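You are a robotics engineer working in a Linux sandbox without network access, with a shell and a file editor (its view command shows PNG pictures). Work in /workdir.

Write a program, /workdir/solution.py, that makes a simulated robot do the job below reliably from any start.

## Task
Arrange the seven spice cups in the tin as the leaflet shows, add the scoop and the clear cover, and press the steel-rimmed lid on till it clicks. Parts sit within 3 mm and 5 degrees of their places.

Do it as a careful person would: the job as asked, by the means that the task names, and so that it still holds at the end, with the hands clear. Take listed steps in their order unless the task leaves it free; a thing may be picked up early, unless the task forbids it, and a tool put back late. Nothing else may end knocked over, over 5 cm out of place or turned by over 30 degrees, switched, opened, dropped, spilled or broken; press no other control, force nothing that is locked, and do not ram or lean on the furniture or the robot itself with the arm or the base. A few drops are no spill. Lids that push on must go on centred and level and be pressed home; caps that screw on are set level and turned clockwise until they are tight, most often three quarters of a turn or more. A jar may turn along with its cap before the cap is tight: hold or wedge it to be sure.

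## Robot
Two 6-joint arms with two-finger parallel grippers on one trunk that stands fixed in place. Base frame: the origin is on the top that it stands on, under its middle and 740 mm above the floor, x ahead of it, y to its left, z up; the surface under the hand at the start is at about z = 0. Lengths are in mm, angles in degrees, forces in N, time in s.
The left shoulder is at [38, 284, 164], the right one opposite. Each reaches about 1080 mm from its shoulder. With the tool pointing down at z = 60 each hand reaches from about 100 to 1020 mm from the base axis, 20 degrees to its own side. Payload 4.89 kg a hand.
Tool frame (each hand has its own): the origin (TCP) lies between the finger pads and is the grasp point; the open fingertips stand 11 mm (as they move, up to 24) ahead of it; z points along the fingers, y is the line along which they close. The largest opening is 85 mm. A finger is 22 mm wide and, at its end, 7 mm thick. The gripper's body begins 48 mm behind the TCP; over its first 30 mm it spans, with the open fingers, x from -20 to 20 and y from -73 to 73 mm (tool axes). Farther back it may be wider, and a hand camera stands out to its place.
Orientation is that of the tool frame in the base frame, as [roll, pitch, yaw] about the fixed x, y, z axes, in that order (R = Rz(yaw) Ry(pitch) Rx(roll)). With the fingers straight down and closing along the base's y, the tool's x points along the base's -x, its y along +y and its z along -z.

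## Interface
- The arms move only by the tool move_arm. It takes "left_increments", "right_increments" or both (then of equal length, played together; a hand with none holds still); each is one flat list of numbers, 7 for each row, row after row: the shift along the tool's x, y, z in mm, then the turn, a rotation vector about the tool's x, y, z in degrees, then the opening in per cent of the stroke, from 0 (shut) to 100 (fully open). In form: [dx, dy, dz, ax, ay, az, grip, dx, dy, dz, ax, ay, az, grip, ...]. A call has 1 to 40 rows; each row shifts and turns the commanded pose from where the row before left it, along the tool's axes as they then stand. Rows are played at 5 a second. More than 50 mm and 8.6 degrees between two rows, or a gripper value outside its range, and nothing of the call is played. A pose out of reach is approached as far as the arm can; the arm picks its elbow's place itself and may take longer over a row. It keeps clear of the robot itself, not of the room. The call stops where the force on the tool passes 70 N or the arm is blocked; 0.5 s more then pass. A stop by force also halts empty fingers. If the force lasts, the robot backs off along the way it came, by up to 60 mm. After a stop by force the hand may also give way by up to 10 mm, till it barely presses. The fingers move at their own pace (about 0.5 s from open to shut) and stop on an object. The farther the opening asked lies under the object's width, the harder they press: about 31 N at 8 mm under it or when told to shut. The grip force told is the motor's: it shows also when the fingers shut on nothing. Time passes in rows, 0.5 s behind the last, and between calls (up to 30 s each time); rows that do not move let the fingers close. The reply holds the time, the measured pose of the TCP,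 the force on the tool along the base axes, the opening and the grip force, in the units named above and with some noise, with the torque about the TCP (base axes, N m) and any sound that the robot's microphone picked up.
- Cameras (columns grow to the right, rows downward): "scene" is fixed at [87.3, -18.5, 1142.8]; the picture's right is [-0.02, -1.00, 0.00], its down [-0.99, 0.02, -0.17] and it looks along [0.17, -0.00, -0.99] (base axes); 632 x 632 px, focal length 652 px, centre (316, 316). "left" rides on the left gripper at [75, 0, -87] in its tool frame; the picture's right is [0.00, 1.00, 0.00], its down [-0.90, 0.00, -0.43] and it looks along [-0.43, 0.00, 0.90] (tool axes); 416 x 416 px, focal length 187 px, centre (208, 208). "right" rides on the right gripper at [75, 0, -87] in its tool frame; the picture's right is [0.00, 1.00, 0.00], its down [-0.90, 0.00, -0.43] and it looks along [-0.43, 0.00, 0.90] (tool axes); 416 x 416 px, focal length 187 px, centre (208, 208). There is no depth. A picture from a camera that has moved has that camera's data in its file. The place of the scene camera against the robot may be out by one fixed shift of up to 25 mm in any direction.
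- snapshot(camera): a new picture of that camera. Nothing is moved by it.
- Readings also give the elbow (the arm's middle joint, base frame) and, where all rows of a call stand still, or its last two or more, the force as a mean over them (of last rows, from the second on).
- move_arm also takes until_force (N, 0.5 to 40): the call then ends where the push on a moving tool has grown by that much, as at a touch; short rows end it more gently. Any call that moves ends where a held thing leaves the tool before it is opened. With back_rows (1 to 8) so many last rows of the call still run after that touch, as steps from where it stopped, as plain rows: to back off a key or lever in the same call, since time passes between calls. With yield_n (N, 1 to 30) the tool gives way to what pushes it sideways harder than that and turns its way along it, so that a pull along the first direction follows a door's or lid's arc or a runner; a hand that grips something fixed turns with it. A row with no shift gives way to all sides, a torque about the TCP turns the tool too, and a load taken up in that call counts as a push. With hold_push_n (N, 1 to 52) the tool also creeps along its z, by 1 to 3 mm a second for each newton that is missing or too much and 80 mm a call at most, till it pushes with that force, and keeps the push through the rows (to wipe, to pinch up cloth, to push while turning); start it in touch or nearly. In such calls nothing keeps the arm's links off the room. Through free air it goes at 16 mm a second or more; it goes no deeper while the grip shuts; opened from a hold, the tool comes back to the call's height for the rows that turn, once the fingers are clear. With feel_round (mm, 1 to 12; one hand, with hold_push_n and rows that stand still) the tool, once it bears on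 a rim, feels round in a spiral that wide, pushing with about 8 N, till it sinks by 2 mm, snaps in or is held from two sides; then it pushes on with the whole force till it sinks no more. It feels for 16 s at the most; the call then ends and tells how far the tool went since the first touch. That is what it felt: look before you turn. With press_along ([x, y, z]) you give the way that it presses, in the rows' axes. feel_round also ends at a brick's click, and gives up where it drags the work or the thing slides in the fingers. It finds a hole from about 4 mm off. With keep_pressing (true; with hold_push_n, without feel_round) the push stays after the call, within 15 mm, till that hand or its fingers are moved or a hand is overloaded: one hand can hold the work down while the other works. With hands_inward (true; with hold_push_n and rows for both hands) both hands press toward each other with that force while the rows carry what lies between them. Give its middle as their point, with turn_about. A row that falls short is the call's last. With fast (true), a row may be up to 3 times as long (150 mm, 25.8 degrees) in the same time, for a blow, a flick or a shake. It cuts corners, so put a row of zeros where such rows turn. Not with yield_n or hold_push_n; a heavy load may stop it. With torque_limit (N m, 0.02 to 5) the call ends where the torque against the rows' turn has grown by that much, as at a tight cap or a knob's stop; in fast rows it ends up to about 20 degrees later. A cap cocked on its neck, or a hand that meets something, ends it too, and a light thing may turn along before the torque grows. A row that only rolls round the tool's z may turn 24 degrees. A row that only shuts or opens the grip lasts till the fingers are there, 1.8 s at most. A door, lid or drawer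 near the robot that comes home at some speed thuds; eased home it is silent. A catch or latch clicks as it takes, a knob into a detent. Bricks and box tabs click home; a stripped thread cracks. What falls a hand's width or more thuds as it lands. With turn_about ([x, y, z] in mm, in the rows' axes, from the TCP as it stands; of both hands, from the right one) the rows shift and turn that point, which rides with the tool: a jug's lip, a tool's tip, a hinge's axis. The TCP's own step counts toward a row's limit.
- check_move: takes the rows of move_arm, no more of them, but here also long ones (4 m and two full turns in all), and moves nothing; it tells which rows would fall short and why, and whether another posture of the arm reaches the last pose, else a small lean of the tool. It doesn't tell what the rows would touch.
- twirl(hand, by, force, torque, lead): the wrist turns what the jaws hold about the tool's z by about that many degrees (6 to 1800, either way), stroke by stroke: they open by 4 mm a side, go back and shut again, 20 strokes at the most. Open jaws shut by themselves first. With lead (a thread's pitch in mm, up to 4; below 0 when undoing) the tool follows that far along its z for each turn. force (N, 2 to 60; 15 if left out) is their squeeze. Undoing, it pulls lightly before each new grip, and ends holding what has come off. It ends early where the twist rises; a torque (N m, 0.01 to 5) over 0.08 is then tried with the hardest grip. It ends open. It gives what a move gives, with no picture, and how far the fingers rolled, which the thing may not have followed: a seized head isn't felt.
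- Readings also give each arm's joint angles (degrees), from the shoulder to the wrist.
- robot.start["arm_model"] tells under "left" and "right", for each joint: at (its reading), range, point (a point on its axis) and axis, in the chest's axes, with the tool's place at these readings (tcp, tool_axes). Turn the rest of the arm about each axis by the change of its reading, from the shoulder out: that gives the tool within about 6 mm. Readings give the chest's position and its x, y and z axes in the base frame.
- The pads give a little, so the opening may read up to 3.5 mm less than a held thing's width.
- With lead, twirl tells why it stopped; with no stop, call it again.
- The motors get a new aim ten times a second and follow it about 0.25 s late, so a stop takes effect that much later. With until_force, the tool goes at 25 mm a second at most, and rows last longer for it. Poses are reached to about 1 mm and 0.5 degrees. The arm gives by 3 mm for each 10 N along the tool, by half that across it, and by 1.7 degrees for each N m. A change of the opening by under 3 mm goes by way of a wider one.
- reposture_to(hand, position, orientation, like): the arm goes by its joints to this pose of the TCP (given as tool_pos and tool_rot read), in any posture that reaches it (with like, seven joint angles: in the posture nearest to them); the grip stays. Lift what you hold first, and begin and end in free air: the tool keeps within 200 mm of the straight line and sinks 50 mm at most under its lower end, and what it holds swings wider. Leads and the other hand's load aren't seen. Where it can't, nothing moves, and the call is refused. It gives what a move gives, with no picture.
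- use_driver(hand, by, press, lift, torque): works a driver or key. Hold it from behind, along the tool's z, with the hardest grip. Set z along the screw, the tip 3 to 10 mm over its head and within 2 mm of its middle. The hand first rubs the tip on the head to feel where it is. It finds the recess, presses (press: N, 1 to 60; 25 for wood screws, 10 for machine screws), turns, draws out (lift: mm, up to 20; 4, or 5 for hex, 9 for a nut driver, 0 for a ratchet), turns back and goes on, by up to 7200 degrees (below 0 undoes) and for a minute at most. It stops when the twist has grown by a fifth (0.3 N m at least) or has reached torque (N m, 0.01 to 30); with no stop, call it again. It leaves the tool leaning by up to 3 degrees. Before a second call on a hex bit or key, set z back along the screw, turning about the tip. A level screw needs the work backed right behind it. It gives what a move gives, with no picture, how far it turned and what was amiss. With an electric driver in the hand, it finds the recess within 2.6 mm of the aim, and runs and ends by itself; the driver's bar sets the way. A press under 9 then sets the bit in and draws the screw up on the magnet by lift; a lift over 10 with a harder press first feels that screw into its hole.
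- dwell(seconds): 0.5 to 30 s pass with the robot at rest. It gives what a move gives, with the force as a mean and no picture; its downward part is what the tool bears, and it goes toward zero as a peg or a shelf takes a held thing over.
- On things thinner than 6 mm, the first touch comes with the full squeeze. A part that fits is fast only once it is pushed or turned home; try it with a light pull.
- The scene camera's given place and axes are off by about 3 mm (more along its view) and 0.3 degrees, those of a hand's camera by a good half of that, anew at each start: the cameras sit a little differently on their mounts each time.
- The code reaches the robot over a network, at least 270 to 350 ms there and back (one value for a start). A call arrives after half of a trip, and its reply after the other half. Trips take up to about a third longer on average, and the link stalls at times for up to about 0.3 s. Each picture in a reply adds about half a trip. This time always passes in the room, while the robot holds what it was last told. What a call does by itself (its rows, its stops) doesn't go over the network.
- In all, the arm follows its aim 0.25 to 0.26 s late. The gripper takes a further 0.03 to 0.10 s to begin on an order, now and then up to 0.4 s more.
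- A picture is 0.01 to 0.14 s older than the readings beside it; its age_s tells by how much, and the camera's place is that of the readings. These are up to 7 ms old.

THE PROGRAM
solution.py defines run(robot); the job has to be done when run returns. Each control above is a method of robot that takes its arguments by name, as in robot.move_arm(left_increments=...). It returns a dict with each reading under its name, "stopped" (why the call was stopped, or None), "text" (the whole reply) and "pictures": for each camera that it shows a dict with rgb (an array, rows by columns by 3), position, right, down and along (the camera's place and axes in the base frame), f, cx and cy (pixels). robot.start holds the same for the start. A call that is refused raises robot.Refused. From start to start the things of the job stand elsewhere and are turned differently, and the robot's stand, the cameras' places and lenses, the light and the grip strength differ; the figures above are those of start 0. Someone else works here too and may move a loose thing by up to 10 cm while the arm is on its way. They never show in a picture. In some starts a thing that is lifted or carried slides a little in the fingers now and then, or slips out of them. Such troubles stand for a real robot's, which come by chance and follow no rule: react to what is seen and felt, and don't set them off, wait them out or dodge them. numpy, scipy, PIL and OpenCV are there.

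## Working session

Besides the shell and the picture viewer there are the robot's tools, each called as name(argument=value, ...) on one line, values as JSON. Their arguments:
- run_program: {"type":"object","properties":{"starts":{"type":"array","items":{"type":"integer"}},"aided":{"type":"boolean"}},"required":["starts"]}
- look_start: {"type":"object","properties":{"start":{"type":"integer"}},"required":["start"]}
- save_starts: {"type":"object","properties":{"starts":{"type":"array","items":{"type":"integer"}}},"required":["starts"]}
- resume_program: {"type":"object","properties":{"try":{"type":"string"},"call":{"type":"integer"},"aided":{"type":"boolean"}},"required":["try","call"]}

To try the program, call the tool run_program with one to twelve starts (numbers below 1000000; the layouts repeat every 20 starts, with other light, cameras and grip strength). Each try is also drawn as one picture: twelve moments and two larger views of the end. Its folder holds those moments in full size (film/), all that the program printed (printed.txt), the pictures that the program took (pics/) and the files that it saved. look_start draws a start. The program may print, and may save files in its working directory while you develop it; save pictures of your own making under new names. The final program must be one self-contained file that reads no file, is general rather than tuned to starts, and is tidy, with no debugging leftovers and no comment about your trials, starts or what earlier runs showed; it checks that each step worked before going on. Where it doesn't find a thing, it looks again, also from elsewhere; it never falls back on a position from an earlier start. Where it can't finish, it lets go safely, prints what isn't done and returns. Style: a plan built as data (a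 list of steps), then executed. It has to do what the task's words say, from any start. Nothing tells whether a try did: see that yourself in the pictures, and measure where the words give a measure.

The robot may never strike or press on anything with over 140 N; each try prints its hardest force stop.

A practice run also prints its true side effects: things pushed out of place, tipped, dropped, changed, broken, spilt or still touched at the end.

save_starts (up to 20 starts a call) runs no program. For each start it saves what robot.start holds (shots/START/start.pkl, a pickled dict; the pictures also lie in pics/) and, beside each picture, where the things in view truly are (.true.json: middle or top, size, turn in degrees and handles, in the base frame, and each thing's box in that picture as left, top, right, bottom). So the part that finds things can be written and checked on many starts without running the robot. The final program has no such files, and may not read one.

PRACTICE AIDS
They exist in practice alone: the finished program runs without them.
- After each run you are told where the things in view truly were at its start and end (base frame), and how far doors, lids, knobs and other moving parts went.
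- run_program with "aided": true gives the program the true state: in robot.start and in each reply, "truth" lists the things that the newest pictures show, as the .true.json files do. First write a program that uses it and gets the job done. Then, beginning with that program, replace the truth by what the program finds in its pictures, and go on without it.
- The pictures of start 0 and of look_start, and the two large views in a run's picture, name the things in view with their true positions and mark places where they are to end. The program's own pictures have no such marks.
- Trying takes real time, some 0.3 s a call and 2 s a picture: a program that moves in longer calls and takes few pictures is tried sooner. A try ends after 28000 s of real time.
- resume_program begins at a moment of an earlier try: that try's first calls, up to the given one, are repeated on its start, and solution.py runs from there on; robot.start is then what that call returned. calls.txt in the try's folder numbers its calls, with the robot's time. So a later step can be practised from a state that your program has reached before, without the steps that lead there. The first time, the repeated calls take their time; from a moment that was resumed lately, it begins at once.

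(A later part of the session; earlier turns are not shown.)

```bash
cd /workdir/dev; cat src/c_vision.py
```

```text
# ---------------------------------------------------------------- seeing

SPOKES = 120


class View:
    """One picture of a hand camera, with the fingers masked out."""

    def __init__(self, picture, opening, mount):
        self.picture = picture
        self.rgb = picture["rgb"].astype(np.float32) / 255.0
        self.lab = cv2.cvtColor(self.rgb, cv2.COLOR_RGB2Lab)
        self.f, self.centre = picture["f"], np.array([picture["cx"], picture["cy"]]) - 0.5
        rows, cols = np.indices(self.rgb.shape[:2])
        across, down = np.abs(cols - self.centre[0]) / self.f, (rows - self.centre[1]) / self.f
        fingers = (down > 0.055) & (across < 0.067 + 0.0046 * opening + 0.35 * down)
        links = (down > 0.285) & (across < -0.12 + 0.0064 * opening + 1.5 * down)
        self.clear = np.pad(~(fingers | links)[2:-2, 2:-2], 2).astype(np.float32)
        self.remount(mount)

    def remount(self, mount):
        """Corrects the camera's given place by a shift and a turn in its own axes."""
        axes = np.array([self.picture[name] for name in ("right", "down", "along")])
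        self.origin = self.picture["position"] + mount[:3] @ axes
        self.axes = Rotation.from_rotvec(mount[3:], degrees=True).as_matrix() @ axes

    def pixels(self, points):
        local = (points - self.origin) @ self.axes.T
        return local[..., :2] / np.maximum(local[..., 2:], 1.0) * self.f + self.centre

    def sample(self, image, points):
        where = np.clip(self.pixels(points), -9.0, 9999.0).astype(np.float32)
        return cv2.remap(image, where, None, cv2.INTER_LINEAR)

    def shows(self, points):
        return self.sample(self.clear, points) > 0.99

    def trace(self, place, rim, span):
        """Pixels on a rim, sought within span of where it is expected, and their weights."""
        radii = rim.radius + np.arange(-span - 2.0, span + 2.1, 0.2)
        points = polar_grid(place, rim.height, radii, SPOKES)
        lab, rgb = (ndimage.gaussian_filter1d(self.sample(image, points), 0.7, axis=1, mode="wrap")
                    for image in (self.lab, self.rgb))
        points, response = points[10:-10], rim.cue(lab, rgb)[10:-10]
        best, strength = response.argmax(axis=0), response.max(axis=0)
        good = self.shows(points).all(axis=0) & (best > 0) & (best < len(response) - 1) & (strength > 0)
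        if not good.any():
            return np.zeros((0, 2)), np.zeros(0)
        weights = np.minimum(1.0, strength[good] / np.median(strength[good]))
        return self.pixels(points[best, np.arange(SPOKES)][good]), weights

    def misses(self, pixels, place, rim):
        """How far outside the rim the rays of these pixels pass."""
        rays = np.column_stack([(pixels - self.centre) / self.f, np.ones(len(pixels))]) @ self.axes
        to_middle = place.above(rim.height) - self.origin
        return np.linalg.norm(rays * (to_middle @ place.up / (rays @ place.up))[:, None] - to_middle, axis=1) - rim.radius


def polar_grid(place, height, radii, spokes):
    """Points on circles round a part's axis."""
    across = normed(np.cross([0.0, 1.0, 0.0], place.up))
    directions = unit(np.arange(spokes) * 360.0 / spokes) @ np.array([across, np.cross(place.up, across)])
    return place.above(height) + np.asarray(radii)[:, None, None] * directions


class EdgeMap:
    """The directions of the edges that some views show on one level plane, as doubled complex angles."""

    def __init__(self, views, centre, half, z, pitch):
        half = np.broadcast_to(half, 2)
        x, y = np.meshgrid(*(centre[k] + np.arange(-half[k], half[k], pitch) for k in (0, 1)), indexing="ij")
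        self.points, self.pitch = np.dstack([x, y, np.full_like(x, z)]), pitch
        self.edges, self.weight = np.zeros(x.shape, complex), np.zeros(x.shape)
        for view in views:
            gx, gy = np.gradient(view.sample(view.lab, self.points), axis=(0, 1))
            xx, yy, xy = (cv2.GaussianBlur(g.sum(axis=2), (0, 0), 0.8) for g in (gx * gx, gy * gy, gx * gy))
            rays = self.points - view.origin
            weight = view.shows(self.points) * (rays[..., 2] / np.linalg.norm(rays, axis=2)) ** 4
            self.edges += weight * (xx - yy + 2j * xy) / (xx + yy + (1.7 * pitch) ** 2)
            self.weight += weight

    def circles(self, shape, count):
        """The places where the rims of a shape match best, as (score, xy)."""
        normals = np.exp(2j * np.pi * np.arange(720) / 720)
        size = int(shape.rims[0].radius / self.pitch) + 2
        kernel, share = np.zeros((2 * size + 1,) * 2, complex), np.zeros((2 * size + 1,) * 2)
        for rim in shape.rims:
            cells = tuple(np.round(part * rim.radius / self.pitch).astype(int) + size for part in (normals.real, normals.imag))
            np.add.at(kernel, cells, np.conj(normals ** 2))
            np.add.at(share, cells, 1.0)
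        scores = fftconvolve(self.edges, kernel, "same").real / (fftconvolve(self.weight, share, "same") + 0.15 * share.sum())
        found = []
        for _ in range(count):
            best = np.unravel_index(scores.argmax(), scores.shape)
            found.append((scores[best], self.points[best][:2]))
            scores[np.linalg.norm(self.points - self.points[best], axis=2) < shape.rims[0].radius] = -1.0
        return found

    def handle(self, bowl):
        """How well a scoop's handle matches at this bowl, and its direction."""
        angles = np.arange(0.0, 360.0, 0.5)
        along, across = unit(angles)[:, None], unit(angles + 90.0)[:, None]
        scores = []
        for side in (-0.5, 0.5):
            edge = bowl[:2] + np.linspace(*HANDLE_SPAN, 30)[:, None] * along + side * HANDLE_WIDTH * across
            cells = np.moveaxis(edge - self.points[0, 0, :2], 2, 0) / self.pitch
            edges, weight = (ndimage.map_coordinates(m, cells, order=1).mean(axis=1) for m in (self.edges, self.weight))
            scores.append(-(edges * np.exp(-2j * np.radians(angles))).real / (weight + 0.15))
        scores = ndimage.gaussian_filter1d(np.mean(scores, axis=0) + np.min(scores, axis=0), 3.0, mode="wrap") / 2.0
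        return scores.max(), angles[scores.argmax()]


def fit_rims(views, shape, start, askew=False):
    """Refines a part's place, if askew also its tilt and from farther off; tells what share of its rims fits."""
    def moved(shift):
        return Place(start.foot + shift[:3], start.heading, normed(start.up + at(shift[3:], 0.0)) if askew else start.up)

    def misses(shift):
        place = moved(shift)
        rims = [weights * view.misses(pixels, place, rim) for view, rim, pixels, weights in traces]
        return np.concatenate(rims + [shift * [0.005, 0.005, 0.02 if askew else 0.2, 0.5, 0.5]])

    radius, shift = shape.rims[0].radius, np.zeros(5)
    for span in [*np.sqrt(radius) * np.array([1.5, 1.0, 0.7, 0.5])] * askew + [min(3.0, radius / 5.0), 2.0, 1.5]:
        traces = [(view, rim, *view.trace(moved(shift), rim, span)) for view in views for rim in shape.rims]
        solution = least_squares(misses, shift, loss="cauchy", f_scale=max(0.4, span / 7.0))
        shift = solution.x
    place = moved(shift)
    if shape is SCOOP:
        place = place._replace(heading=EdgeMap(views, place.foot, 40.0, place.above(shape.height)[2], 0.35).handle(place.foot)[1])
    return place, np.sum(np.abs(solution.fun[:-5]) < 0.6) / (SPOKES * len(traces))


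def fit_mount(views, tin):
    """The camera's place on its hand, from views of the tin from all sides; also the least share of rim that fits."""
    rim, guess = TIN.rims[0], np.concatenate([np.zeros(6), tin.foot[:2]])

    def misses(guess):
        for view in views:
            view.remount(guess[:6])
        return [weights * view.misses(pixels, Place(at(guess[6:], 0.0)), rim) for view, (pixels, weights) in zip(views, traces)]

    for view in views:
        view.remount(guess[:6])
    for span in (8.0, 5.0, 3.0, 2.0):
        traces = [view.trace(Place(at(guess[6:], 0.0)), rim, span) for view in views]
        guess = least_squares(lambda g: np.concatenate(misses(g) + [0.5 * g[:3], 4.0 * g[3:6]]), guess,
                              loss="cauchy", f_scale=0.5).x
        shares = [np.sum(np.abs(miss) < 0.6) / SPOKES for miss in misses(guess)]
    return guess[:6], min(shares)


def spice_misfits(views, place):
    """How unlike each spice, in spreads, the filling of a cup looks from the view most nearly over it."""
    points = polar_grid(place, CUP.height - 6.0, np.arange(2.0, 17.0, 2.0), 24)
    views = [view for view in views if view.shows(points).mean() > 0.5]
    if not views:
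        return np.full(len(SPICES), 99.0)
    view = max(views, key=lambda view: normed(view.origin - place.foot) @ place.up)
    light, a, b = np.median(view.sample(view.lab, points)[view.shows(points)], axis=0) + [16.0, 0.0, 0.0]
    return np.linalg.norm(([np.log(light), a / light, b / light] - np.array(list(SPICES.values()))) / SPICE_SPREAD, axis=1)


def recognise(parts, views, centre, half, floors=(GROUND,)):
    """The places of those of some parts, all of one shape, that the views show within half of a centre."""
    shape, candidates = SHAPES[parts[0]], []
    for floor in floors:
        z = floor + shape.rims[0].height
        edges = EdgeMap(views, centre, np.add(half, shape.reach), z, max(0.7, (views[0].origin[2] - z) / 250.0))
        for score, xy in edges.circles(shape, {CUP: 14, SCOOP: 30}.get(shape, 1)):
            heading = 0.0
            if shape is SCOOP:
                handle, heading = edges.handle(xy)
                score = 0.6 * score + 0.4 * handle
            if score >= shape.match:
                candidates.append((score, Place(at(xy, floor), heading)))
    merits = np.zeros((len(parts), len(candidates)))
    for k, (score, place) in enumerate(candidates):
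        merits[:, k] = score
        if shape is CUP:
            misfits = dict(zip(SPICES, spice_misfits(views, place)))
            limit = min([6.0] + [misfits[spice] + 2.0 for spice in SPICES if spice not in parts])
            merits[:, k] = [(score - 0.05 * misfits[part]) * (misfits[part] < limit) for part in parts]
    return {parts[row]: fit_rims(views, shape, candidates[k][1])[0]
            for row, k in zip(*linear_sum_assignment(merits, maximize=True)) if merits[row, k] > 0.0}


def recognise_askew(part, views, centre, half):
    return {}
```

```bash
cd /workdir/dev; cat src/d_motion.py; cat tail.py
```

```text
# ---------------------------------------------------------------- moving

STROKE = 85.0
TIP = 24.0              # from the TCP to the ends of nearly shut fingers
WRIST_OFFSET = 127.5    # of the wrist, sideways from the plane in which the arm bends
TRAVEL_Z = 150.0        # the empty hand passes over all parts at this height
BACK = 500.0            # the leaflet stands behind about this x


class Pose(NamedTuple):
    """The hand, fingers down. Its camera is on the side away from yaw, and lean tips the fingers toward yaw."""
    p: np.ndarray
    yaw: float
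    lean: float = 0.0

    @property
    def rot(self):
        return Rotation.from_euler("xyz", [180.0, self.lean, 180.0 + self.yaw], degrees=True).as_matrix()

    def shifted(self, xy=(0.0, 0.0), z=0.0):
        return self._replace(p=self.p + at(xy, z))

    def backed(self, distance):
        return self._replace(p=self.p - distance * self.rot[:, 2])

    def at_least(self, z):
        return self._replace(p=at(self.p, max(self.p[2], z)))


class Arm:
    """One arm. Rows add to the commanded pose, so that is tracked in aim and aim_rot."""

    def __init__(self, robot, side):
        self.robot, self.side, self.reply = robot, side, robot.start
        self.sign = 1.0 if side == "left" else -1.0
        self.base = np.add(robot.start["arm_model"][side]["point"][0][:2], robot.start["chest position"][:2])
        self.aim, self.aim_rot, self.opening = self.pos, self.rot, 0.0
        self.mount, self.calibrated, self.parked = np.zeros(6), False, False

    @property
    def pos(self):
        return np.array(self.reply[f"{self.side}_tool_pos"])

    @property
    def rot(self):
        return Rotation.from_euler("xyz", self.reply[f"{self.side}_tool_rot"], degrees=True).as_matrix()

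    @property
    def width(self):
        return self.reply[f"{self.side}_width"]

    @property
    def pose(self):
        return Pose(self.aim, bearing(self.aim_rot[:, 1]) - 90.0, np.degrees(np.arcsin(-self.aim_rot[2, 0])))

    def look(self):
        return View(self.robot.snapshot(camera=self.side)["pictures"][self.side], self.width, self.mount)

    def relaxed_yaw(self, p):
        """The hand's yaw at a point with the last joint in the middle of its range."""
        offset = np.degrees(np.arcsin(min(1.0, WRIST_OFFSET / apart(p, self.base))))
        return bearing(p[:2] - self.base) + self.sign * offset

    def pose_over(self, xy, z, twist):
        """A pose over a point, or as near to that as is easily reached."""
        p = at(self.base + np.clip(apart(xy, self.base), 270.0, 850.0) * unit(bearing(xy[:2] - self.base)), z)
        return Pose(p, self.relaxed_yaw(p) + twist)

    def strain(self, pose):
        """A cost for poses near the ends of the arm's ranges, or with the camera near the leaflet."""
        radius = apart(pose.backed(250.0).p, self.base)
        twist = abs(wrap(pose.yaw - self.relaxed_yaw(pose.p)))
        excess = [300.0 - radius, 248.0 - radius, radius - 800.0, radius - 880.0, twist - 120.0, twist - 168.0,
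                  pose.p[0] + 100.0 * pose.rot[0, 0] - BACK]
        return np.maximum(excess, 0.0) @ [2.0, 15.0, 3.0, 15.0, 1.0, 30.0, 3.0] + 0.05 * twist + 12.0 * abs(pose.lean)

    def swing(self, start, end, pieces=6):
        """Poses on an arc round the arm's base, along which the last joint stays within its range."""
        def polar(pose):
            twist = wrap(pose.yaw - self.relaxed_yaw(pose.p))
            return bearing(pose.p[:2] - self.base), apart(pose.p, self.base), pose.p[2], twist, pose.lean

        poses = []
        for angle, radius, z, twist, lean in np.linspace(polar(start), polar(end), pieces + 1)[1:]:
            p = at(self.base + radius * unit(angle), z)
            poses.append(Pose(p, self.relaxed_yaw(p) + twist, lean))
        return poses

    def route(self, end):
        up = self.pose.at_least(TRAVEL_Z)
        return [up, *self.swing(up, end.at_least(TRAVEL_Z)), end]

    def rows(self, poses, step, turn=8.0):
        rows, p, rot = [], self.aim, self.aim_rot
        for pose in poses:
            spin = Rotation.from_matrix(rot.T @ pose.rot).as_rotvec(degrees=True)
            count = int(np.ceil(max(np.linalg.norm(pose.p - p) / step, np.linalg.norm(spin) / turn, 1e-6)))
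            for _ in range(count):
                rows.append([*(rot.T @ (pose.p - p) / count), *(spin / count)])
                rot = rot @ Rotation.from_rotvec(spin / count, degrees=True).as_matrix()
            p = pose.p
        return rows

    def increments(self, rows):
        return {f"{self.side}_increments": [float(v) for row in rows for v in (*row, self.opening / STROKE * 100.0)]}

    def play(self, rows, **options):
        """Plays rows; tells whether they ran to their end."""
        for first in range(0, len(rows), 40):
            self.reply = self.robot.move_arm(**self.increments(rows[first:first + 40]), **options)
            if self.reply["stopped"]:
                return False
        return True

    def can_follow(self, poses):
        return "fall short" not in self.robot.check_move(**self.increments(self.rows(poses, 1000.0, 120.0)))["text"]

    def follow(self, poses, step=45.0):
        for stretch in (poses, poses[-1:], poses[-1:]):
            ran = self.play(self.rows(stretch, step))
            turned = np.degrees(Rotation.from_matrix(self.rot.T @ poses[-1].rot).magnitude())
            if ran and np.linalg.norm(self.pos - poses[-1].p) < 3.5 and turned < 1.2:
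                self.aim, self.aim_rot = poses[-1].p, poses[-1].rot
                return
            setback = self.fell_short()
            if not ran:
                break
        raise setback

    def fell_short(self):
        """Takes the measured pose for the aim, and tells what stopped the hand."""
        self.aim, self.aim_rot = self.pos, self.rot
        return Setback((self.reply["stopped"] or f"the {self.side} hand did not get where it was sent").split(";")[0])

    def travel(self, pose):
        poses = self.route(pose)
        if not self.can_follow(poses):
            raise Setback(f"the {self.side} hand has no way to {np.round(pose.p)}")
        self.follow(poses)

    def feel(self, poses, force=4.0, step=3.0):
        """Creeps through poses, trimming the aim at each; tells whether the hand touched something."""
        for pose in poses:
            start = self.aim
            ran = self.play(self.rows([pose], step), until_force=force)
            if not ran and "force on the tool changed" in self.reply["stopped"]:
                way = normed(pose.p - start)
                self.aim = start + way * ((self.pos - start) @ way)
                return True
            if not ran or np.linalg.norm(self.pos - pose.p) > 4.5:
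                raise self.fell_short()
            self.aim, self.aim_rot = pose.p + 0.5 * (self.pos - pose.p), pose.rot
        return False

    def rise(self, z):
        """Straight up: slowly out from between things, then faster."""
        self.follow([self.pose.at_least(min(z, self.aim[2] + 20.0))], 4.0)
        self.follow([self.pose.at_least(z)], 12.0)

    def grip(self, opening):
        self.opening = opening
        self.play([[0.0] * 6] * 3)

    def press(self, force):
        """Pushes straight down; tells whether a click was heard."""
        self.play([[0.0] * 6] * 6, hold_push_n=force, press_along=[float(v) for v in -self.aim_rot[2]])
        return "snap" in str(self.reply.get("heard"))

    def sweep(self, stops):
        """Swings through stops given as (direction, distance, height) from the arm's base."""
        poses = [self.pose.at_least(TRAVEL_Z + 50.0)]
        for angle, radius, z in stops:
            poses += self.swing(poses[-1], self.pose_over(self.base + radius * unit(angle), z, 0.0))
        self.follow(poses)

    def park(self):
        """Stands the arm upright, out of the other one's way."""
        if not self.parked:
            angle = bearing(self.aim[:2] - self.base)
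            self.sweep([(angle, 450.0, 480.0), (angle, 300.0, 690.0), (-self.sign * 115.0, 300.0, 690.0)])
            self.parked = True

    def unpark(self):
        if self.parked:
            self.parked = False
            self.sweep([(-self.sign * 45.0, 300.0, 690.0), (-self.sign * 45.0, 450.0, 300.0)])




# ======== development tail
import pickle as _pk, sys as _sys, time as _time
np.set_printoptions(suppress=True,precision=1,linewidth=200)
_LOG=open('log.txt','w'); _S=dict(n=0,truth={},t0=_time.process_time())
_TN={'tin':'round spice tin','scoop':'spice scoop','cover':'clear inner cover','lid':'steel-rimmed lid',**{s:s+' cup' for s in SPICES}}
def _log(*a): print(*a,file=_LOG,flush=True)
def _true(part):
    t=_S['truth'].get(_TN[part])
    if not t: return None
    c=np.r_[t['centre'][:2],t['foot_top_z'][0]]
    if part=='scoop': c[:2]-=12*unit(t['yaw'])
    return c
def _wrap(cls,name,after=None,before=None):
    f=getattr(cls,name)
    def g(self,*a,**k):
        if before: before(self,*a,**k)
        r=f(self,*a,**k)
        if after: after(self,r,*a,**k)
        return r
    setattr(cls,name,g)
def _moved(arm,ok,rows,**opt):
    r=arm.reply; ex=[f'{k}={r[k]}' for k in r if k not in arm.robot.start and 'joints allow' not in k and 'stop' not in k and 'mean' not in k]
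    _log('  m',r['clock'],arm.side[0],len(rows),{k:v for k,v in opt.items() if k!='press_along'} or '',arm.pos,round(bearing(arm.rot[:,1])-90,1),'w',arm.width,'F',r[arm.side+'_ft_force'],(r['stopped'] or '')[:130].replace('the force on the tool changed by as much as was asked; the commanded pose now lies on the row','TOUCH'),*ex)
_wrap(Arm,'play',_moved)
def _look(arm):
    r=arm.robot.snapshot(camera=arm.side); pic=r['pictures'][arm.side]; p=dict(pic); f=_sys._getframe(1); tag=[]
    while f:
        if f.f_code.co_name not in('g','run','execute','perform','_run') and f.f_globals is globals(): tag.append(f.f_code.co_name)
        f=f.f_back
    p.update(tag=' '.join(tag[:2]+[_S.get('part','')]),side=arm.side,pos=arm.pos,rot=arm.rot,width=arm.width,mount=arm.mount,clock=arm.reply['clock'],truth={t['name']:t for t in r.get('truth',[])})
    for n,t in p['truth'].items():
        o=_S['truth'].get(n)
        if o and 'cloth' not in n and (np.abs(np.subtract(o['centre'],t['centre'])).max()>1.5 or abs(o.get('tilt',0)-t.get('tilt',0))>1): _log('    T',n,t['centre'],t.get('yaw'),t.get('tilt'))
    _S['truth'].update(p['truth']); p['rgb']=cv2.imencode('.png',p['rgb'])[1].tobytes()
    with open(f"pics{_S['n']//80}.pk",'ab') as fh: _pk.dump(p,fh)
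    _log('  pic',_S['n'],p['tag']); _S['n']+=1
    return View(pic,arm.width,arm.mount)
Arm.look=_look
_wrap(Arm,'can_follow',lambda arm,ok,poses: ok or _log('  cannot',arm.side,poses[-1]))
def _noted(job,r,found):
    for k,v in found.items():
        t=_true(k); _log('    see',k,v.foot,v.heading if k=='scoop' else f'tilt {v.tilt:.0f} {bearing(v.up):.0f}' if v.tilt else '','' if t is None else f'err {v.foot-t}')
_wrap(Job,'note',_noted)
def _perf(job,step): _S['part']=step.part; _log('STEP',step.part,job.tries[step.part])
_wrap(Job,'perform',before=_perf)
_wrap(Job,'set_aside',before=lambda job,part,grip: (print('aside',part),_log('ASIDE',part)))
_wrap(Job,'choose',lambda job,r,*a,**k: _log('  choice',job.arm.side,r and (r[0].turn,r[0].lean,r[1],r[2])))
_wrap(Job,'calibrate',lambda job,r: _log('  mount',job.arm.side,job.arm.mount.round(2).tolist()))
_wrap(Job,'last_look',lambda job,r,hold,target: _log('  target',r.p,'shift',r.p-target.p))
_wrap(Job,'seat',lambda job,r,hold,target: _log('  seated',hold.part,job.arm.pos-target.p))
_wrap(Job,'nudge',before=lambda job,step: (print('nudge',step.part,job.error(step)[0].round(1)),_log('NUDGE',step.part)))
_wrap(Job,'recover',before=lambda job: _log('SETBACK',_sys.exc_info()[1]))
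def _insp(job,r):
    _log('  ERR',round(job.phase,1),*[f"{s.part[:4]} {(job.seen[s.part].foot-job.goal(s).foot)}"+(f' {job.error(s)[1]}' if s.part=='scoop' else '')+('LOST' if s.part in job.lost else '') for s in PLAN[:8] if job.in_tin(s.part)])
_wrap(Job,'inspect',_insp)
_fit=fit_rims
def fit_rims(views,shape,foot,askew=False):
    r=_fit(views,shape,foot,askew)
    if r[1]<.3 and not askew: _log('    low share',shape.reach,round(r[1],2),len(views))
    return r
_rec=recognise; _mis=spice_misfits; _circ=EdgeMap.circles
def recognise(parts,views,centre,half,floors=(GROUND,)):
    _S['c']=[]; r=_rec(parts,views,centre,half,floors); out=[]
    for k in parts:
        if k not in r: out.append(f'{k} MISSING'); continue
        s=max([s for s,xy in _S['c'] if apart(xy,r[k].foot)<6]+[0]); o=f'{k[:4]} {s:.2f}'
        if k in SPICES:
            m=_mis(views,r[k]); i=list(SPICES).index(k); o+=f' {m[i]:.1f}/{np.delete(m,i).min():.1f}'
        if k=='scoop': o+=f" h{EdgeMap(views,r[k].foot,45,r[k].foot[2]+15.3,.7).handle(r[k].foot)[0]:.2f}"
        out.append(o)
    rest=max([s for s,xy in _S['c'] if all(apart(xy,v.foot)>=6 for v in r.values())]+[0])
    _log('    rec',len(views),' | '.join(out),f'rest {rest:.2f}'); return r
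def _c(self,shape,count): r=_circ(self,shape,count); _S.setdefault('c',[]).extend(r); return r
EdgeMap.circles=_c
_run=run
def run(robot):
    try: _run(robot)
    finally: _log('END cpu',_time.process_time()-_S['t0'])
```

```bash
cd /workdir/dev; cat src/e_job.py
```

```text
# ---------------------------------------------------------------- the job

TABLE_MIDDLE, TABLE_HALF = (330.0, 0.0), (300.0, 520.0)
SURVEY_Z = 260.0
SURVEYS = [     # x, y and yaw of the right hand; the second tour sees everything from elsewhere
    [(450, -330, 0), (470, -330, -150), (480, -80, 160), (480, 130, 180), (460, 330, 180), (380, 330, 50),
     (230, 330, 30), (180, 150, 20), (370, 80, 0), (230, -60, 0), (300, -240, 0)],
    [(400, -420, -90), (400, -200, -90), (400, 20, -90), (400, 230, -90), (400, 330, -100), (200, 300, -90),
     (200, 80, -90), (230, -130, -90)],
]
CALIBRATION = [(-120.0, 150.0), (-30.0, 115.0), (60.0, 150.0), (150.0, 115.0)]    # twist and height over the tin
INSPECTION = [(-135.0, 150.0), (-45.0, 150.0), (45.0, 150.0), (135.0, 150.0)]
STATION_GAPS = (65.0, 25.0)     # of the fingertips over a part, where the hand looks at it on its way down
LOOK_ROUND = 130.0      # a part is sought this far round its last place
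CARRY_FOOT = 88.0       # clears the tin even if the load slides in the fingers
CUP_SPACING = 59.5
NUDGE_REACH = 14.35     # from a cup's middle to the TCP, when the side of the shut fingers meets its wall
FINE, FAIR, ALLOWED = (1.6, 3.0), (2.3, 3.5), (3.0, 5.0)    # mm and degrees off a part's place
TRIES = 14


class Hold(NamedTuple):
    """One way to hold a part."""
    part: str
    grip: Grip
    turn: float
    lean: float

    @property
    def rise(self):
        """The height of the TCP over the part's foot."""
        return SHAPES[self.part].height + TIP - self.grip.depth + 0.15 * abs(self.lean)

    @property
    def overhang(self):
        """How much of the part the camera has to see behind the TCP."""
        if self.part != "scoop":
            return 12.0
        return self.grip.out + HANDLE_SPAN[0] if self.turn else HANDLE_SPAN[1] - self.grip.out

    def pose(self, place, heading):
        yaw = heading + self.turn
        lean = self.lean - np.degrees(np.arctan2(place.up[:2] @ unit(yaw), place.up[2]))
        return Pose(place.above(self.rise) + at(self.grip.out * unit(heading), 0.0), yaw, lean)

    def place(self, pose):
        heading = pose.yaw - self.turn
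        return Place(pose.p - at(self.grip.out * unit(heading), self.rise), heading)


class Job:
    def __init__(self, robot):
        self.robot = robot
        self.arms = {side: Arm(robot, side) for side in ("left", "right")}
        self.arm, self.acquainted = self.arms["right"], False
        self.seen, self.lost = {}, set(SHAPES)      # the last place of each part; parts that are not there now
        self.homes = {}                             # where the round parts were first taken from
        self.phase = 0.0                            # the turn of the arrangement in the tin
        self.measured = False                       # the tin and its contents, by this arm and since the last touch
        self.load = None                            # the hold in use and the pose at which it was taken
        self.closed = []                            # cover and lid, once they are on
        self.failed_picks = []
        self.tries, self.corrections = Counter(), Counter()

    # ---- following the plan

    def execute(self):
        """Works at the first step that is not done, until all are or one has used up its tries."""
        while steps := self.remaining():
            step = steps[0]
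            if self.tries[step.part] == TRIES:
                return
            self.tries[step.part] += 1
            try:
                self.perform(step)
            except (Setback, self.robot.Refused) as trouble:
                print(f"{step.part}: {trouble}")
                self.recover()

    def remaining(self):
        return [step for step in PLAN if not self.is_done(step)]

    def is_done(self, step):
        """A part that is hard to correct, or has been corrected already, is given more of the task's tolerance."""
        part = step.part
        if SHAPES[part] in (COVER, LID):
            return part in self.closed
        if self.closed:
            return True
        if part in self.lost or not self.in_tin(part) or self.is_astray(step):
            return False
        hard = part == "scoop" or part == "salt" and self.in_tin("scoop")
        return np.all(self.error(step) <= (FINE, FINE, FAIR, FAIR, ALLOWED)[min(4, self.corrections[part] + 2 * hard)])

    def is_astray(self, step):
        """Whether a part lies in or on the tin so that it has to be taken away first."""
        part, shape = step.part, SHAPES[step.part]
        if part in self.lost or part in self.closed:
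            return False
        if shape in (COVER, LID):
            return apart(self.seen[part].foot, self.seen["tin"].foot) < TIN.reach + shape.reach - 5.0
        place = self.seen[part]
        return self.in_tin(part) and (place.tilt > 0.0 or abs(place.foot[2] - step.floor) > 6.0
                                      or self.error(step)[0] > (45.0 if shape is CUP else 8.0))

    def goal(self, step):
        xy = self.seen["tin"].foot[:2] + step.distance * unit(self.phase + step.direction)
        return Place(at(xy, step.floor), self.phase + step.headings[0])

    def error(self, step):
        """How far a part is from its place, in mm and degrees."""
        place, goal = self.seen[step.part], self.goal(step)
        return np.array([apart(place.foot, goal.foot), abs(wrap(place.heading - goal.heading)) * (step.part == "scoop")])

    def in_tin(self, part):
        return part in self.seen and apart(self.seen[part].foot, self.seen["tin"].foot) < TIN.reach

    def perform(self, step):
        """Does the next thing that a step needs."""
        part = step.part
        if not self.acquainted:
            self.get_acquainted()
        if part in self.lost:
            self.search(part)
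        if strays := [other for other in PLAN if self.is_astray(other)]:
            topmost = max(strays, key=lambda other: self.seen[other.part].foot[2])
            self.set_aside(topmost.part, topmost.grip)
        elif "tin" in self.lost:
            self.search("tin")
        elif not self.measured:
            self.inspect()
        elif part == "salt" and self.in_tin("scoop"):
            self.set_aside("scoop", HANDLE)
        elif SHAPES[part] is CUP and self.in_tin(part):
            self.nudge(step)
        else:
            self.bring(step)

    def bring(self, step):
        """Takes a part to its place in the tin and checks it there."""
        part = step.part
        self.corrections[part] += self.in_tin(part)
        choice = self.choose(part, step.grip, self.goal(step), self.phase + np.array(step.headings), measure=True)
        if choice is None and part == "scoop":
            return self.set_aside(part, BOWL)
        if choice is None:
            raise Setback("neither hand can bring it to the tin")
        hold, pick_heading, set_heading = choice
        self.pick(hold, pick_heading)
        target = hold.pose(self.clear_of_cups(step), set_heading)
        self.carry(hold, target)
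        self.seat(hold, self.last_look(hold, target))
        clicked = any(self.arm.press(force) for force in step.presses)
        self.let_go()
        if step.presses and not clicked:
            raise Setback("no click was heard")
        if SHAPES[part] in (COVER, LID):
            self.closed.append(part)
        else:
            self.inspect()

    def set_aside(self, part, grip):
        """Puts a part down outside the tin, where one of about its size stood."""
        def cost(foot):
            return (min(self.cost_over(arm, foot) for arm in self.arms.values())
                    + 10.0 * max(0.0, SHAPES[part].reach + 45.0 - self.room(part, foot)))

        spots = [foot for name, foot in self.homes.items() if abs(SHAPES[name].reach - SHAPES[part].reach) < 10.0
                 and apart(foot, self.seen["tin"].foot) > TIN.reach]
        if not spots:
            raise Setback(f"there is no free spot for the {part}")
        goal = Place(min(spots, key=cost) - [12.0 * (part == "scoop"), 0.0, 0.0])
        choice = self.choose(part, grip, goal, (0.0,) if part == "scoop" else ANY_WAY, measure=False)
        if choice is None:
            raise Setback(f"neither hand can take the {part}")
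        hold, pick_heading, set_heading = choice
        self.pick(hold, pick_heading)
        self.carry(hold, hold.pose(goal, set_heading))
        self.arm.feel([hold.pose(goal, set_heading).shifted(z=z) for z in (30.0, -8.0)])
        self.let_go()

    def recover(self):
        """Puts back what the hand holds and takes the hand up."""
        self.measured = False
        for go_back in (True, False):
            try:
                if self.load:
                    self.put_back(go_back)
                self.arm.rise(TRAVEL_Z)
                return
            except Setback as trouble:
                print(f"while letting go: {trouble}")

    def put_back(self, go_back):
        hold, origin = self.load
        if go_back and self.holds(hold):
            self.carry(hold, origin)
        if self.holds(hold):
            self.arm.feel([self.arm.pose._replace(p=at(self.arm.aim, hold.rise - 6.0))])
        self.lost.add(hold.part)
        self.let_go()

    # ---- choosing the arm and the hold

    def use(self, arm):
        for other in self.arms.values():
            if other is not arm:
                other.park()
        self.measured &= arm is self.arm
        self.arm = arm
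        arm.unpark()

    def cost_over(self, arm, foot):
        return arm.strain(Pose(foot, arm.relaxed_yaw(foot))) + 40.0 * (arm is not self.arm)

    def room(self, part, xy):
        """The distance from a point to the tin's wall or to the nearest other part."""
        gaps = [abs(apart(xy, place.foot) - TIN.reach) if name == "tin" else apart(xy, place.foot) - SHAPES[name].reach
                for name, place in self.seen.items() if name != part]
        return min(gaps)

    def options(self, arm, part, grip, goal, set_headings):
        """All ways for an arm to move a part, as (cost, hold, heading to take it at, heading to set it at), best first."""
        place, options = self.seen[part], []
        for hold in (Hold(part, grip, turn, lean) for turn in grip.turns for lean in grip.leans):
            set_cost, set_heading = min((arm.strain(hold.pose(goal, heading)), heading) for heading in set_headings)
            for heading in [place.heading] if part == "scoop" else range(0, 360, 10):
                pose = hold.pose(place, heading)
                cost = set_cost + arm.strain(pose) + 40.0 * (arm is not self.arm) + 0.2 * max(0.0, hold.turn - 90.0)
                cost += 1500.0 * abs(pose.rot[:, 1] @ place.up)
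                if SHAPES[part] is CUP:
                    cost += 6.0 * max(0.0, 35.0 - self.room(part, place.foot[:2] + 42.0 * unit(heading)))
                failures = sum(failed == hold and abs(wrap(yaw - pose.yaw)) < 25.0 for failed, yaw in self.failed_picks)
                if failures < 3:
                    options.append((cost + 100.0 * failures, hold, heading, set_heading))
        return sorted((option for option in options if option[0] < 2000.0), key=lambda option: option[0])

    def choose(self, part, grip, goal, set_headings, measure):
        """Readies the arm best placed to move a part, and gives the best way that it can do, if any."""
        ranked = [(options, arm) for arm in self.arms.values()
                  if (options := self.options(arm, part, grip, goal, set_headings))]
        for options, arm in sorted(ranked, key=lambda entry: entry[0][0][0]):
            self.use(arm)
            if measure and not self.measured:
                self.inspect()
            for _, hold, pick_heading, set_heading in options[:40]:
                grasp = hold.pose(self.seen[part], pick_heading)
                poses = self.station(hold, grasp, STATION_GAPS[0]), grasp, hold.pose(goal, set_heading)
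                if all(arm.can_follow(arm.route(pose.shifted(z=-3.0))) for pose in poses):
                    return hold, pick_heading, set_heading
        return None

    # ---- finding and measuring

    def tour(self, stations):
        self.use(self.arms["right"])
        return self.views_from([Pose(at((x, y), SURVEY_Z), yaw) for x, y, yaw in stations])

    def views_from(self, poses):
        views, self.arm.opening = [], 0.0
        for pose in poses:
            if self.arm.can_follow(self.arm.route(pose)):
                self.arm.follow(self.arm.route(pose))
                views.append(self.arm.look())
        return views

    def note(self, found):
        """Takes sightings in; what lies in the tin moves with it."""
        if "tin" in found and "tin" in self.seen:
            shift = at(found["tin"].foot - self.seen["tin"].foot, 0.0)
            for part in [part for part in self.seen if self.in_tin(part)]:
                self.seen[part] = self.seen[part]._replace(foot=self.seen[part].foot + shift)
        self.seen.update(found)
        self.lost -= set(found)

    def get_acquainted(self):
        """Looks over the table, finds the tin, calibrates the camera on it and then finds the rest."""
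        views = []
        for stations in SURVEYS:
            views += self.tour(stations)
            self.note(recognise(["tin"], views, TABLE_MIDDLE, TABLE_HALF))
            if "tin" not in self.lost:
                break
        else:
            raise Setback("the tin was not found")
        self.calibrate()
        for view in views:
            view.remount(self.arm.mount)
        for parts in (list(SPICES), ["scoop"], ["cover"], ["lid"]):
            self.note(recognise(parts, views, TABLE_MIDDLE, TABLE_HALF))
        self.acquainted = True

    def spot(self, part, views, half=LOOK_ROUND):
        """Seeks a part round its last place; tells how far from there it is, which is endless if it is not seen."""
        foot = self.seen[part].foot
        near_tin = apart(foot, self.seen["tin"].foot) < TIN.reach + 30.0
        found = recognise([part], views, foot, half, (GROUND, *SHAPES[part].perches * near_tin))
        self.lost.add(part)
        self.note(found)
        return apart(foot, found[part].foot) if found else np.inf

    def shows_tin_unmoved(self, view):
        place, share = fit_rims([view], TIN, self.seen["tin"])
        return share > 0.43 and apart(place.foot, self.seen["tin"].foot) < 4.0

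    def search(self, part):
        """Looks for a part from high over its last place, then over the whole table."""
        if part in self.seen:
            foot = self.seen[part].foot
            self.use(min(self.arms.values(), key=lambda arm: self.cost_over(arm, foot)))
            over = np.minimum(foot[:2], (BACK - 30.0, np.inf))
            if views := self.views_from([self.arm.pose_over(over, 230.0, twist) for twist in (-100.0, 0.0, 100.0)]):
                self.spot(part, views, 180.0)
                self.note(recognise_askew(part, views, foot, 100.0))
        views = []
        for stations in reversed(SURVEYS):
            if part in self.lost:
                views += self.tour(stations)
                self.note(recognise([part], views, TABLE_MIDDLE, TABLE_HALF))
        if part in self.lost:
            raise Setback(f"the {part} was not found")

    def circle_tin(self, stations):
        """Views of the tin from stations round it, begun anew if it is moved meanwhile."""
        arm = self.arm
        arm.opening = 0.0
        for _ in range(4):
            poses = [arm.pose_over(self.seen["tin"].foot, z, twist) for twist, z in stations]
            views = []
            for pose in poses if wrap(arm.pose.yaw - arm.relaxed_yaw(arm.aim)) < 0.0 else poses[::-1]:
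                arm.travel(pose)
                views.append(arm.look())
                if not self.shows_tin_unmoved(views[-1]) and self.spot("tin", views[-1:]) > 14.0:
                    break
            else:
                return views
            if "tin" in self.lost:
                break
        raise Setback("the tin is not where it was")

    def calibrate(self):
        mount, share = fit_mount(self.circle_tin(CALIBRATION), self.seen["tin"])
        if share < 0.3:
            raise Setback(f"the {self.arm.side} camera's views of the tin do not agree")
        self.arm.mount, self.arm.calibrated = mount, True

    def inspect(self):
        """Measures the tin and, while it is open, the parts in it."""
        if not self.arm.calibrated:
            self.calibrate()
        views = self.circle_tin(INSPECTION)
        place, share = fit_rims(views, TIN, self.seen["tin"])
        if share < 0.3:
            raise Setback("the views of the tin do not agree")
        tin = at(place.foot, 0.0)
        self.note({"tin": Place(tin)})
        for group, floors in ((SPICES, (4.0,)), (["scoop"], SCOOP.perches)):
            parts = [part for part in group if self.in_tin(part)]
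            if parts and not self.closed:
                self.lost.update(parts)
                self.note(recognise(parts, views, tin, 70.0, floors))
        turns = [wrap(bearing(self.seen[step.part].foot - tin) - step.direction - self.phase) for step in PLAN
                 if SHAPES[step.part] is CUP and step.distance and self.in_tin(step.part) and step.part not in self.lost]
        if turns and abs(np.median(turns)) > 2.2 / np.sqrt(len(turns)):
            self.phase += np.median(turns)
        self.measured = True

    # ---- handling

    def holds(self, hold):
        return abs(self.arm.width - hold.grip.width) < 2.5

    def station(self, hold, grasp, gap):
        """A pose over a grasp from which the fingers do not hide the part."""
        stand_off = max(0.0, hold.overhang + 20.0 - 0.6 * gap)
        pose = grasp.shifted(stand_off * unit(grasp.yaw), hold.grip.depth + gap)
        over_wall = abs(apart(pose.p, self.seen["tin"].foot) - TIN.reach) < 45.0
        return pose.at_least(TIN.height + TIP + 8.0) if over_wall else pose

    def approach(self, hold, heading):
        """Goes down toward a part and, if it stands level, measures it on the way; gives the pose to grip it at."""
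        arm, part = self.arm, hold.part

        def grasp():
            return hold.pose(self.seen[part], self.seen[part].heading if part == "scoop" else heading)

        arm.travel(self.station(hold, grasp(), STATION_GAPS[0]))
        if self.seen[part].tilt > 0.0:
            return grasp()
        views = [arm.look()]
        if self.spot(part, views) > 15.0:
            raise Setback("it is not where it was")
        lower = self.station(hold, grasp(), STATION_GAPS[1])
        if arm.can_follow([lower]):
            if arm.feel([lower], step=5.0):
                raise Setback("something is in the hand's way")
            views.append(arm.look())
            if self.spot(part, views[1:]) > 4.0:
                raise Setback("it is not where it was")
            self.note({part: fit_rims(views, SHAPES[part], self.seen[part])[0]})
        return grasp()

    def pick(self, hold, heading):
        arm, part = self.arm, hold.part
        opening = arm.opening = min(hold.grip.opening, hold.grip.release + 3.0) if self.in_tin(part) else hold.grip.opening
        self.failed_picks.append((hold, heading + hold.turn))
        grasp = self.approach(hold, heading)
        ready = grasp.backed(hold.grip.depth + 4.0)
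        if arm.feel([ready.at_least(arm.aim[2]), ready, grasp]):
            self.lost.add(part)
            raise Setback("the fingers met something on the way down")
        arm.grip(0.0)
        if not self.holds(hold):
            arm.grip(opening)
            self.lost.add(part)
            raise Setback("the fingers did not close on it")
        self.failed_picks.pop()
        self.load = hold, grasp
        if part != "scoop":
            self.homes.setdefault(part, self.seen[part].foot)

    def carry(self, hold, target):
        """Takes the load to over a target, round other parts where that is not much farther."""
        arm, height, reach = self.arm, CARRY_FOOT + hold.rise, SHAPES[hold.part].reach
        arm.rise(height + reach * abs(np.sin(np.radians(arm.pose.lean - hold.lean))))
        arc = arm.swing(arm.pose, target.at_least(height), 12)
        aside = unit(bearing(target.p - arm.aim) + 90.0) * np.sin(np.linspace(0.0, np.pi, 13)[1:, None])

        def cost(poses):
            feet = [hold.place(pose).foot for pose in (arm.pose, *poses)]
            return sum(apart(a, b) * (1.0 + 4.0 * (self.room(hold.part, b) < reach + 10.0)
                                      + 0.5 * max(0.0, b[0] + reach - BACK)) for a, b in zip(feet, feet[1:]))

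        ways = [[pose.shifted(bulge * side) for pose, side in zip(arc, aside)] for bulge in range(-120, 121, 30)]
        way = next((way for way in sorted(ways, key=cost) if arm.can_follow(way)), None)
        if way is None:
            raise Setback("there is no way to carry it")
        arm.follow(way)
        if not self.holds(hold):
            raise Setback("it is no longer in the fingers")

    def clear_of_cups(self, step):
        """A step's place, shifted a little away from the walls of cups that crowd it."""
        foot = self.goal(step).foot
        if step.part == "scoop":
            foot = foot + at(0.5 * (self.seen["salt"].foot - self.seen["tin"].foot)[:2] + 0.6 * unit(step.direction), 0.0)
        if SHAPES[step.part] is CUP:
            others = [self.seen[spice].foot for spice in SPICES if spice != step.part and self.in_tin(spice)]
            for _ in range(2):
                foot = foot + sum(at(0.5 * max(0.0, CUP_SPACING - apart(foot, other)) * unit(bearing(foot - other)), 0.0)
                                  for other in others)
        return Place(foot)

    def last_look(self, hold, target):
        """Checks over the tin that it has not moved or, where the load hides it, how the load sits in the fingers."""
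        view, shape = self.arm.look(), SHAPES[hold.part]
        if shape in (CUP, SCOOP):
            if not self.shows_tin_unmoved(view):
                raise Setback("the tin is not where it was")
            return target
        expected = hold.place(self.arm.pose._replace(p=self.arm.pos)).foot
        place, share = max((fit_rims([view], shape, Place(expected - slide * UP)) for slide in (0.0, 4.0, 8.0)),
                           key=lambda fit: fit[1])
        if share < 0.3:
            raise Setback("it does not sit level in the fingers")
        return target._replace(p=target.p + expected - place.foot)

    def seat(self, hold, target):
        """Lowers the load till it touches; if it is caught on an edge, tries a little to each side."""
        slack = 11.0 if SHAPES[hold.part] is CUP else 5.0
        for offset in (np.zeros(2), *(1.8 * unit(np.array([0.0, 180.0, 90.0, 270.0])))):
            pose = target.shifted(offset)
            stops = [pose.shifted(z=z) for z in (52.0, 32.0, 16.0, 5.0, -7.0) if pose.p[2] + z < self.arm.aim[2] - 2.0]
            if not self.arm.feel([pose.at_least(self.arm.aim[2] - 1.0), *stops], force=3.0, step=2.5):
                raise Setback("it met nothing where it should stand")
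            if self.arm.pos[2] < pose.p[2] + slack:
                return
            self.arm.follow([self.arm.pose.shifted(z=8.0)], 4.0)
        raise Setback("it is caught above its place")

    def let_go(self):
        """Eases the squeeze before opening, so that the fingers do not spring apart."""
        hold, _ = self.load
        self.arm.grip(hold.grip.width - 1.5)
        self.arm.grip(hold.grip.release)
        self.seen[hold.part], self.load, self.measured = hold.place(self.arm.pose), None, False
        self.arm.rise(TRAVEL_Z)

    def nudge(self, step):
        """Pushes a cup to its place from inside, with the fingers shut."""
        arm, cup, goal = self.arm, self.seen[step.part].foot, self.goal(step).foot
        way, z = bearing(goal - cup), step.floor + CUP.height + TIP - 10.0
        start = min((Pose(at(cup, z), yaw) for yaw in (way, way + 180.0)), key=arm.strain)
        end = start._replace(p=at(goal[:2] + NUDGE_REACH * unit(way), z))
        self.corrections[step.part] += 1
        arm.opening = 0.0
        arm.travel(start.at_least(TIN.height + TIP + 15.0))
        if arm.feel([start.shifted(z=20.0), start]):
            raise Setback("the fingers met something on the way down")
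        arm.feel([end.shifted(-6.0 * unit(way)), end], force=3.0, step=1.5)
        arm.follow([arm.pose.shifted(-10.0 * unit(way))], 4.0)
        arm.rise(TRAVEL_Z)
        self.seen[step.part] = Place(goal)
        self.inspect()


def run(robot):
    job = Job(robot)
    job.execute()
    try:
        job.arm.rise(SURVEY_Z)
    except Setback as trouble:
        print(f"while taking the hand away: {trouble}")
    left = [step.part for step in job.remaining()]
    print("Not done: " + ", ".join(left) if left else "The tin is filled and its lid has clicked home.")
```

```bash
cd /workdir; ls runs | tail -30 | tr '\n' ' '; echo; cat dev/x_dropdata.py; cat dev/pics.py; cat dev/ins.py; cat dev/mont.py
```

```text
019_start0 019_start16 020_start10 020_start11 020_start13 020_start14 020_start17 020_start2 020_start20 020_start4 020_start5 020_start6 020_start8 020_start9 021_start20 022_start20 023_start0 024_start0 025_start0 025_start1 025_start10 025_start11 025_start12 025_start13 025_start15 025_start18 025_start3 025_start5 025_start7 025_start8 

# ======== test: drop things on the way, look, go on
def run(robot):
    rng=np.random.default_rng(int(abs(robot.start['right_tool_pos'][0]*977+robot.start['left_tool_pos'][1]*131)))
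    job=Job(robot); job.get_acquainted(); job.inspect()
    def drop(step,lo,hi):
        part=step.part; _S['part']=part
        ch=job.choose(part,step.grip,job.goal(step),job.phase+np.array(step.headings),False)
        if not ch: return
        if not job.arm.calibrated: job.inspect()
        hold,ph,sh=ch; job.pick(hold,ph); arm=job.arm; target=hold.pose(job.goal(step),sh)
        if hi==0:
            job.carry(hold,target); job.seat(hold,target); job.let_go(); return
        got=[]; f=arm.follow
        arm.rise(CARRY_FOOT+hold.rise)
        arm.follow=lambda poses,step=45.: got.append(poses) if len(poses)==12 else None
        job.carry(hold,target); del arm.follow
        way=[arm.pose]+got[0]; togo=rng.uniform(lo,hi)
        L=np.cumsum([0]+[apart(hold.place(a).foot,hold.place(b).foot) for a,b in zip(way,way[1:])]); s=max(1,L[-1]-togo); k=int(np.searchsorted(L,s)); u=(s-L[k-1])/(L[k]-L[k-1])
        mid=Pose(way[k-1].p+u*(way[k].p-way[k-1].p),way[k-1].yaw+u*wrap(way[k].yaw-way[k-1].yaw),way[k].lean)
        arm.follow(way[1:k]+[mid]); arm.grip(hold.grip.opening+5); job.load=None; job.seen[part]=hold.place(mid); arm.rise(TRAVEL_Z+20)
        foot=job.seen[part].foot; _S['part']='DROP '+part
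        job.views_from([arm.pose_over(np.minimum(foot[:2],(470,9999)),230.,tw) for tw in (-100.,0.,100.)])
        t=_S['truth'][_TN[part]]; tin=_S['truth'][_TN['tin']]['centre']
        msg=f"DROP {part} at {apart(foot,job.seen['tin'].foot):.0f} -> d {apart(t['centre'],tin):.0f} moved {apart(t['centre'],foot):.0f} z {t['centre'][2]} tilt {t['tilt']}"; print(msg); _log(msg)
        job.seen[part]=Place(at(t['centre'],4)); job.note({'tin':Place(at(tin,0))})
    for step in PLAN:
        try:
            if SHAPES[step.part] is CUP: drop(step,*((0,0) if rng.random()<.45 else (15,90) if step.part!='salt' else (40,150)))
            elif step.part=='scoop': drop(step,0,250)
            elif step.part=='cover': drop(step,20,170) if rng.random()<.5 else None
            else: drop(step,20,180)
        except Setback as e:
            print(step.part,e); job.recover()
import pickle,glob,sys,numpy as np,cv2
sys.path.insert(0,'/workdir/dev')
from mont import mont
def rundir(run):
    run=str(run)
    if '/' in run: return run
    a,_,b=run.partition('.')
    return glob.glob(f'/workdir/runs/{int(a):03d}_start{b or "*"}')[0]
def load(run):
    out=[]
    for fn in sorted(glob.glob(rundir(run)+'/pics*.pk')):
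        with open(fn,'rb') as f:
            while True:
                try: p=pickle.load(f)
                except Exception: break
                if isinstance(p['rgb'],bytes): p['rgb']=cv2.imdecode(np.frombuffer(p['rgb'],np.uint8),1)
                out.append(p)
    return out
if __name__=='__main__':
    P=load(sys.argv[1]); idx=eval(sys.argv[2]); h=int(sys.argv[5]) if len(sys.argv)>5 else 416
    mont([cv2.putText(P[i]['rgb'][:h].copy(),f"{i} {P[i]['tag']}",(3,12),0,.45,(255,255,0),1) for i in idx],int(sys.argv[3]),'/workdir/dev/m.png',float(sys.argv[4]))
import pickle,sys
for f in ('a_head','b_parts','c_vision'): exec(open(f'/workdir/dev/src/{f}.py').read())
np.set_printoptions(suppress=True,precision=2,linewidth=200)
TN={'tin':'round spice tin','scoop':'spice scoop','cover':'clear inner cover','lid':'steel-rimmed lid',**{s:s+' cup' for s in SPICES}}
def tr(T,n):
    t=T[TN[n]]; c=np.r_[t['centre'][:2],t['foot_top_z'][0]]
    if n=='scoop': c[:2]-=12*unit(t['yaw'])
    return c
def cases(starts=(2,4,5,6,8,9,10,11,13,14,17,20)):
    for s in starts:
        for s,i,P,T in pickle.load(open(f'/tmp/insp{s}.pk','rb')):
            for p in P: p['rgb']=cv2.imdecode(np.frombuffer(p['rgb'],np.uint8),1)
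            yield s,i,[View(p,p['width'],p['mount']) for p in P],T
def picks():
    for s,i,n,Q,T in pickle.load(open('/tmp/picks.pk','rb')):
        yield s,i,n,[View(dict(p,rgb=cv2.imdecode(np.frombuffer(p['rgb'],np.uint8),1)),p['width'],p['mount']) for p in Q],T
import sys,pickle,numpy as np,cv2
def mont(ims,cols,out,scale=1):
    ims=[cv2.resize(i,None,fx=scale,fy=scale,interpolation=cv2.INTER_CUBIC) for i in ims]
    h=max(i.shape[0] for i in ims); w=max(i.shape[1] for i in ims)
    ims=[cv2.copyMakeBorder(i,0,h-i.shape[0],0,w-i.shape[1],cv2.BORDER_CONSTANT) for i in ims]
    while len(ims)%cols: ims.append(np.zeros_like(ims[0]))
    cv2.imwrite(out,np.vstack([np.hstack(ims[k:k+cols]) for k in range(0,len(ims),cols)])[...,::-1])
if __name__=='__main__':
    P=pickle.load(open(sys.argv[1]+'/pics.pkl','rb')); idx=eval(sys.argv[2]); 
    mont([P[i]['rgb'] for i in idx],int(sys.argv[3]),'dev/m.png',float(sys.argv[4]))
```

```bash
cd /workdir/runs; for d in 025_*; do echo "== $d"; grep -E "^(SETBACK|END|NUDGE|ASIDE)" $d/log.txt | cut -c1-140; done
```

```text
== 025_start0
== 025_start1
SETBACK it is not where it was
== 025_start10
SETBACK it is caught above its place
== 025_start11
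SETBACK the fingers met something on the way down
== 025_start12
SETBACK it is caught above its place
SETBACK it is caught above its place
== 025_start13
SETBACK it is caught above its place
== 025_start15
SETBACK it is caught above its place
SETBACK the right hand did not get where it was sent
== 025_start18
SETBACK it is caught above its place
== 025_start3
SETBACK the tin is not where it was
SETBACK the tin is not where it was
SETBACK the tin is not where it was
== 025_start5
SETBACK it is not where it was
== 025_start7
SETBACK it is caught above its place
== 025_start8
SETBACK it is caught above its place
```

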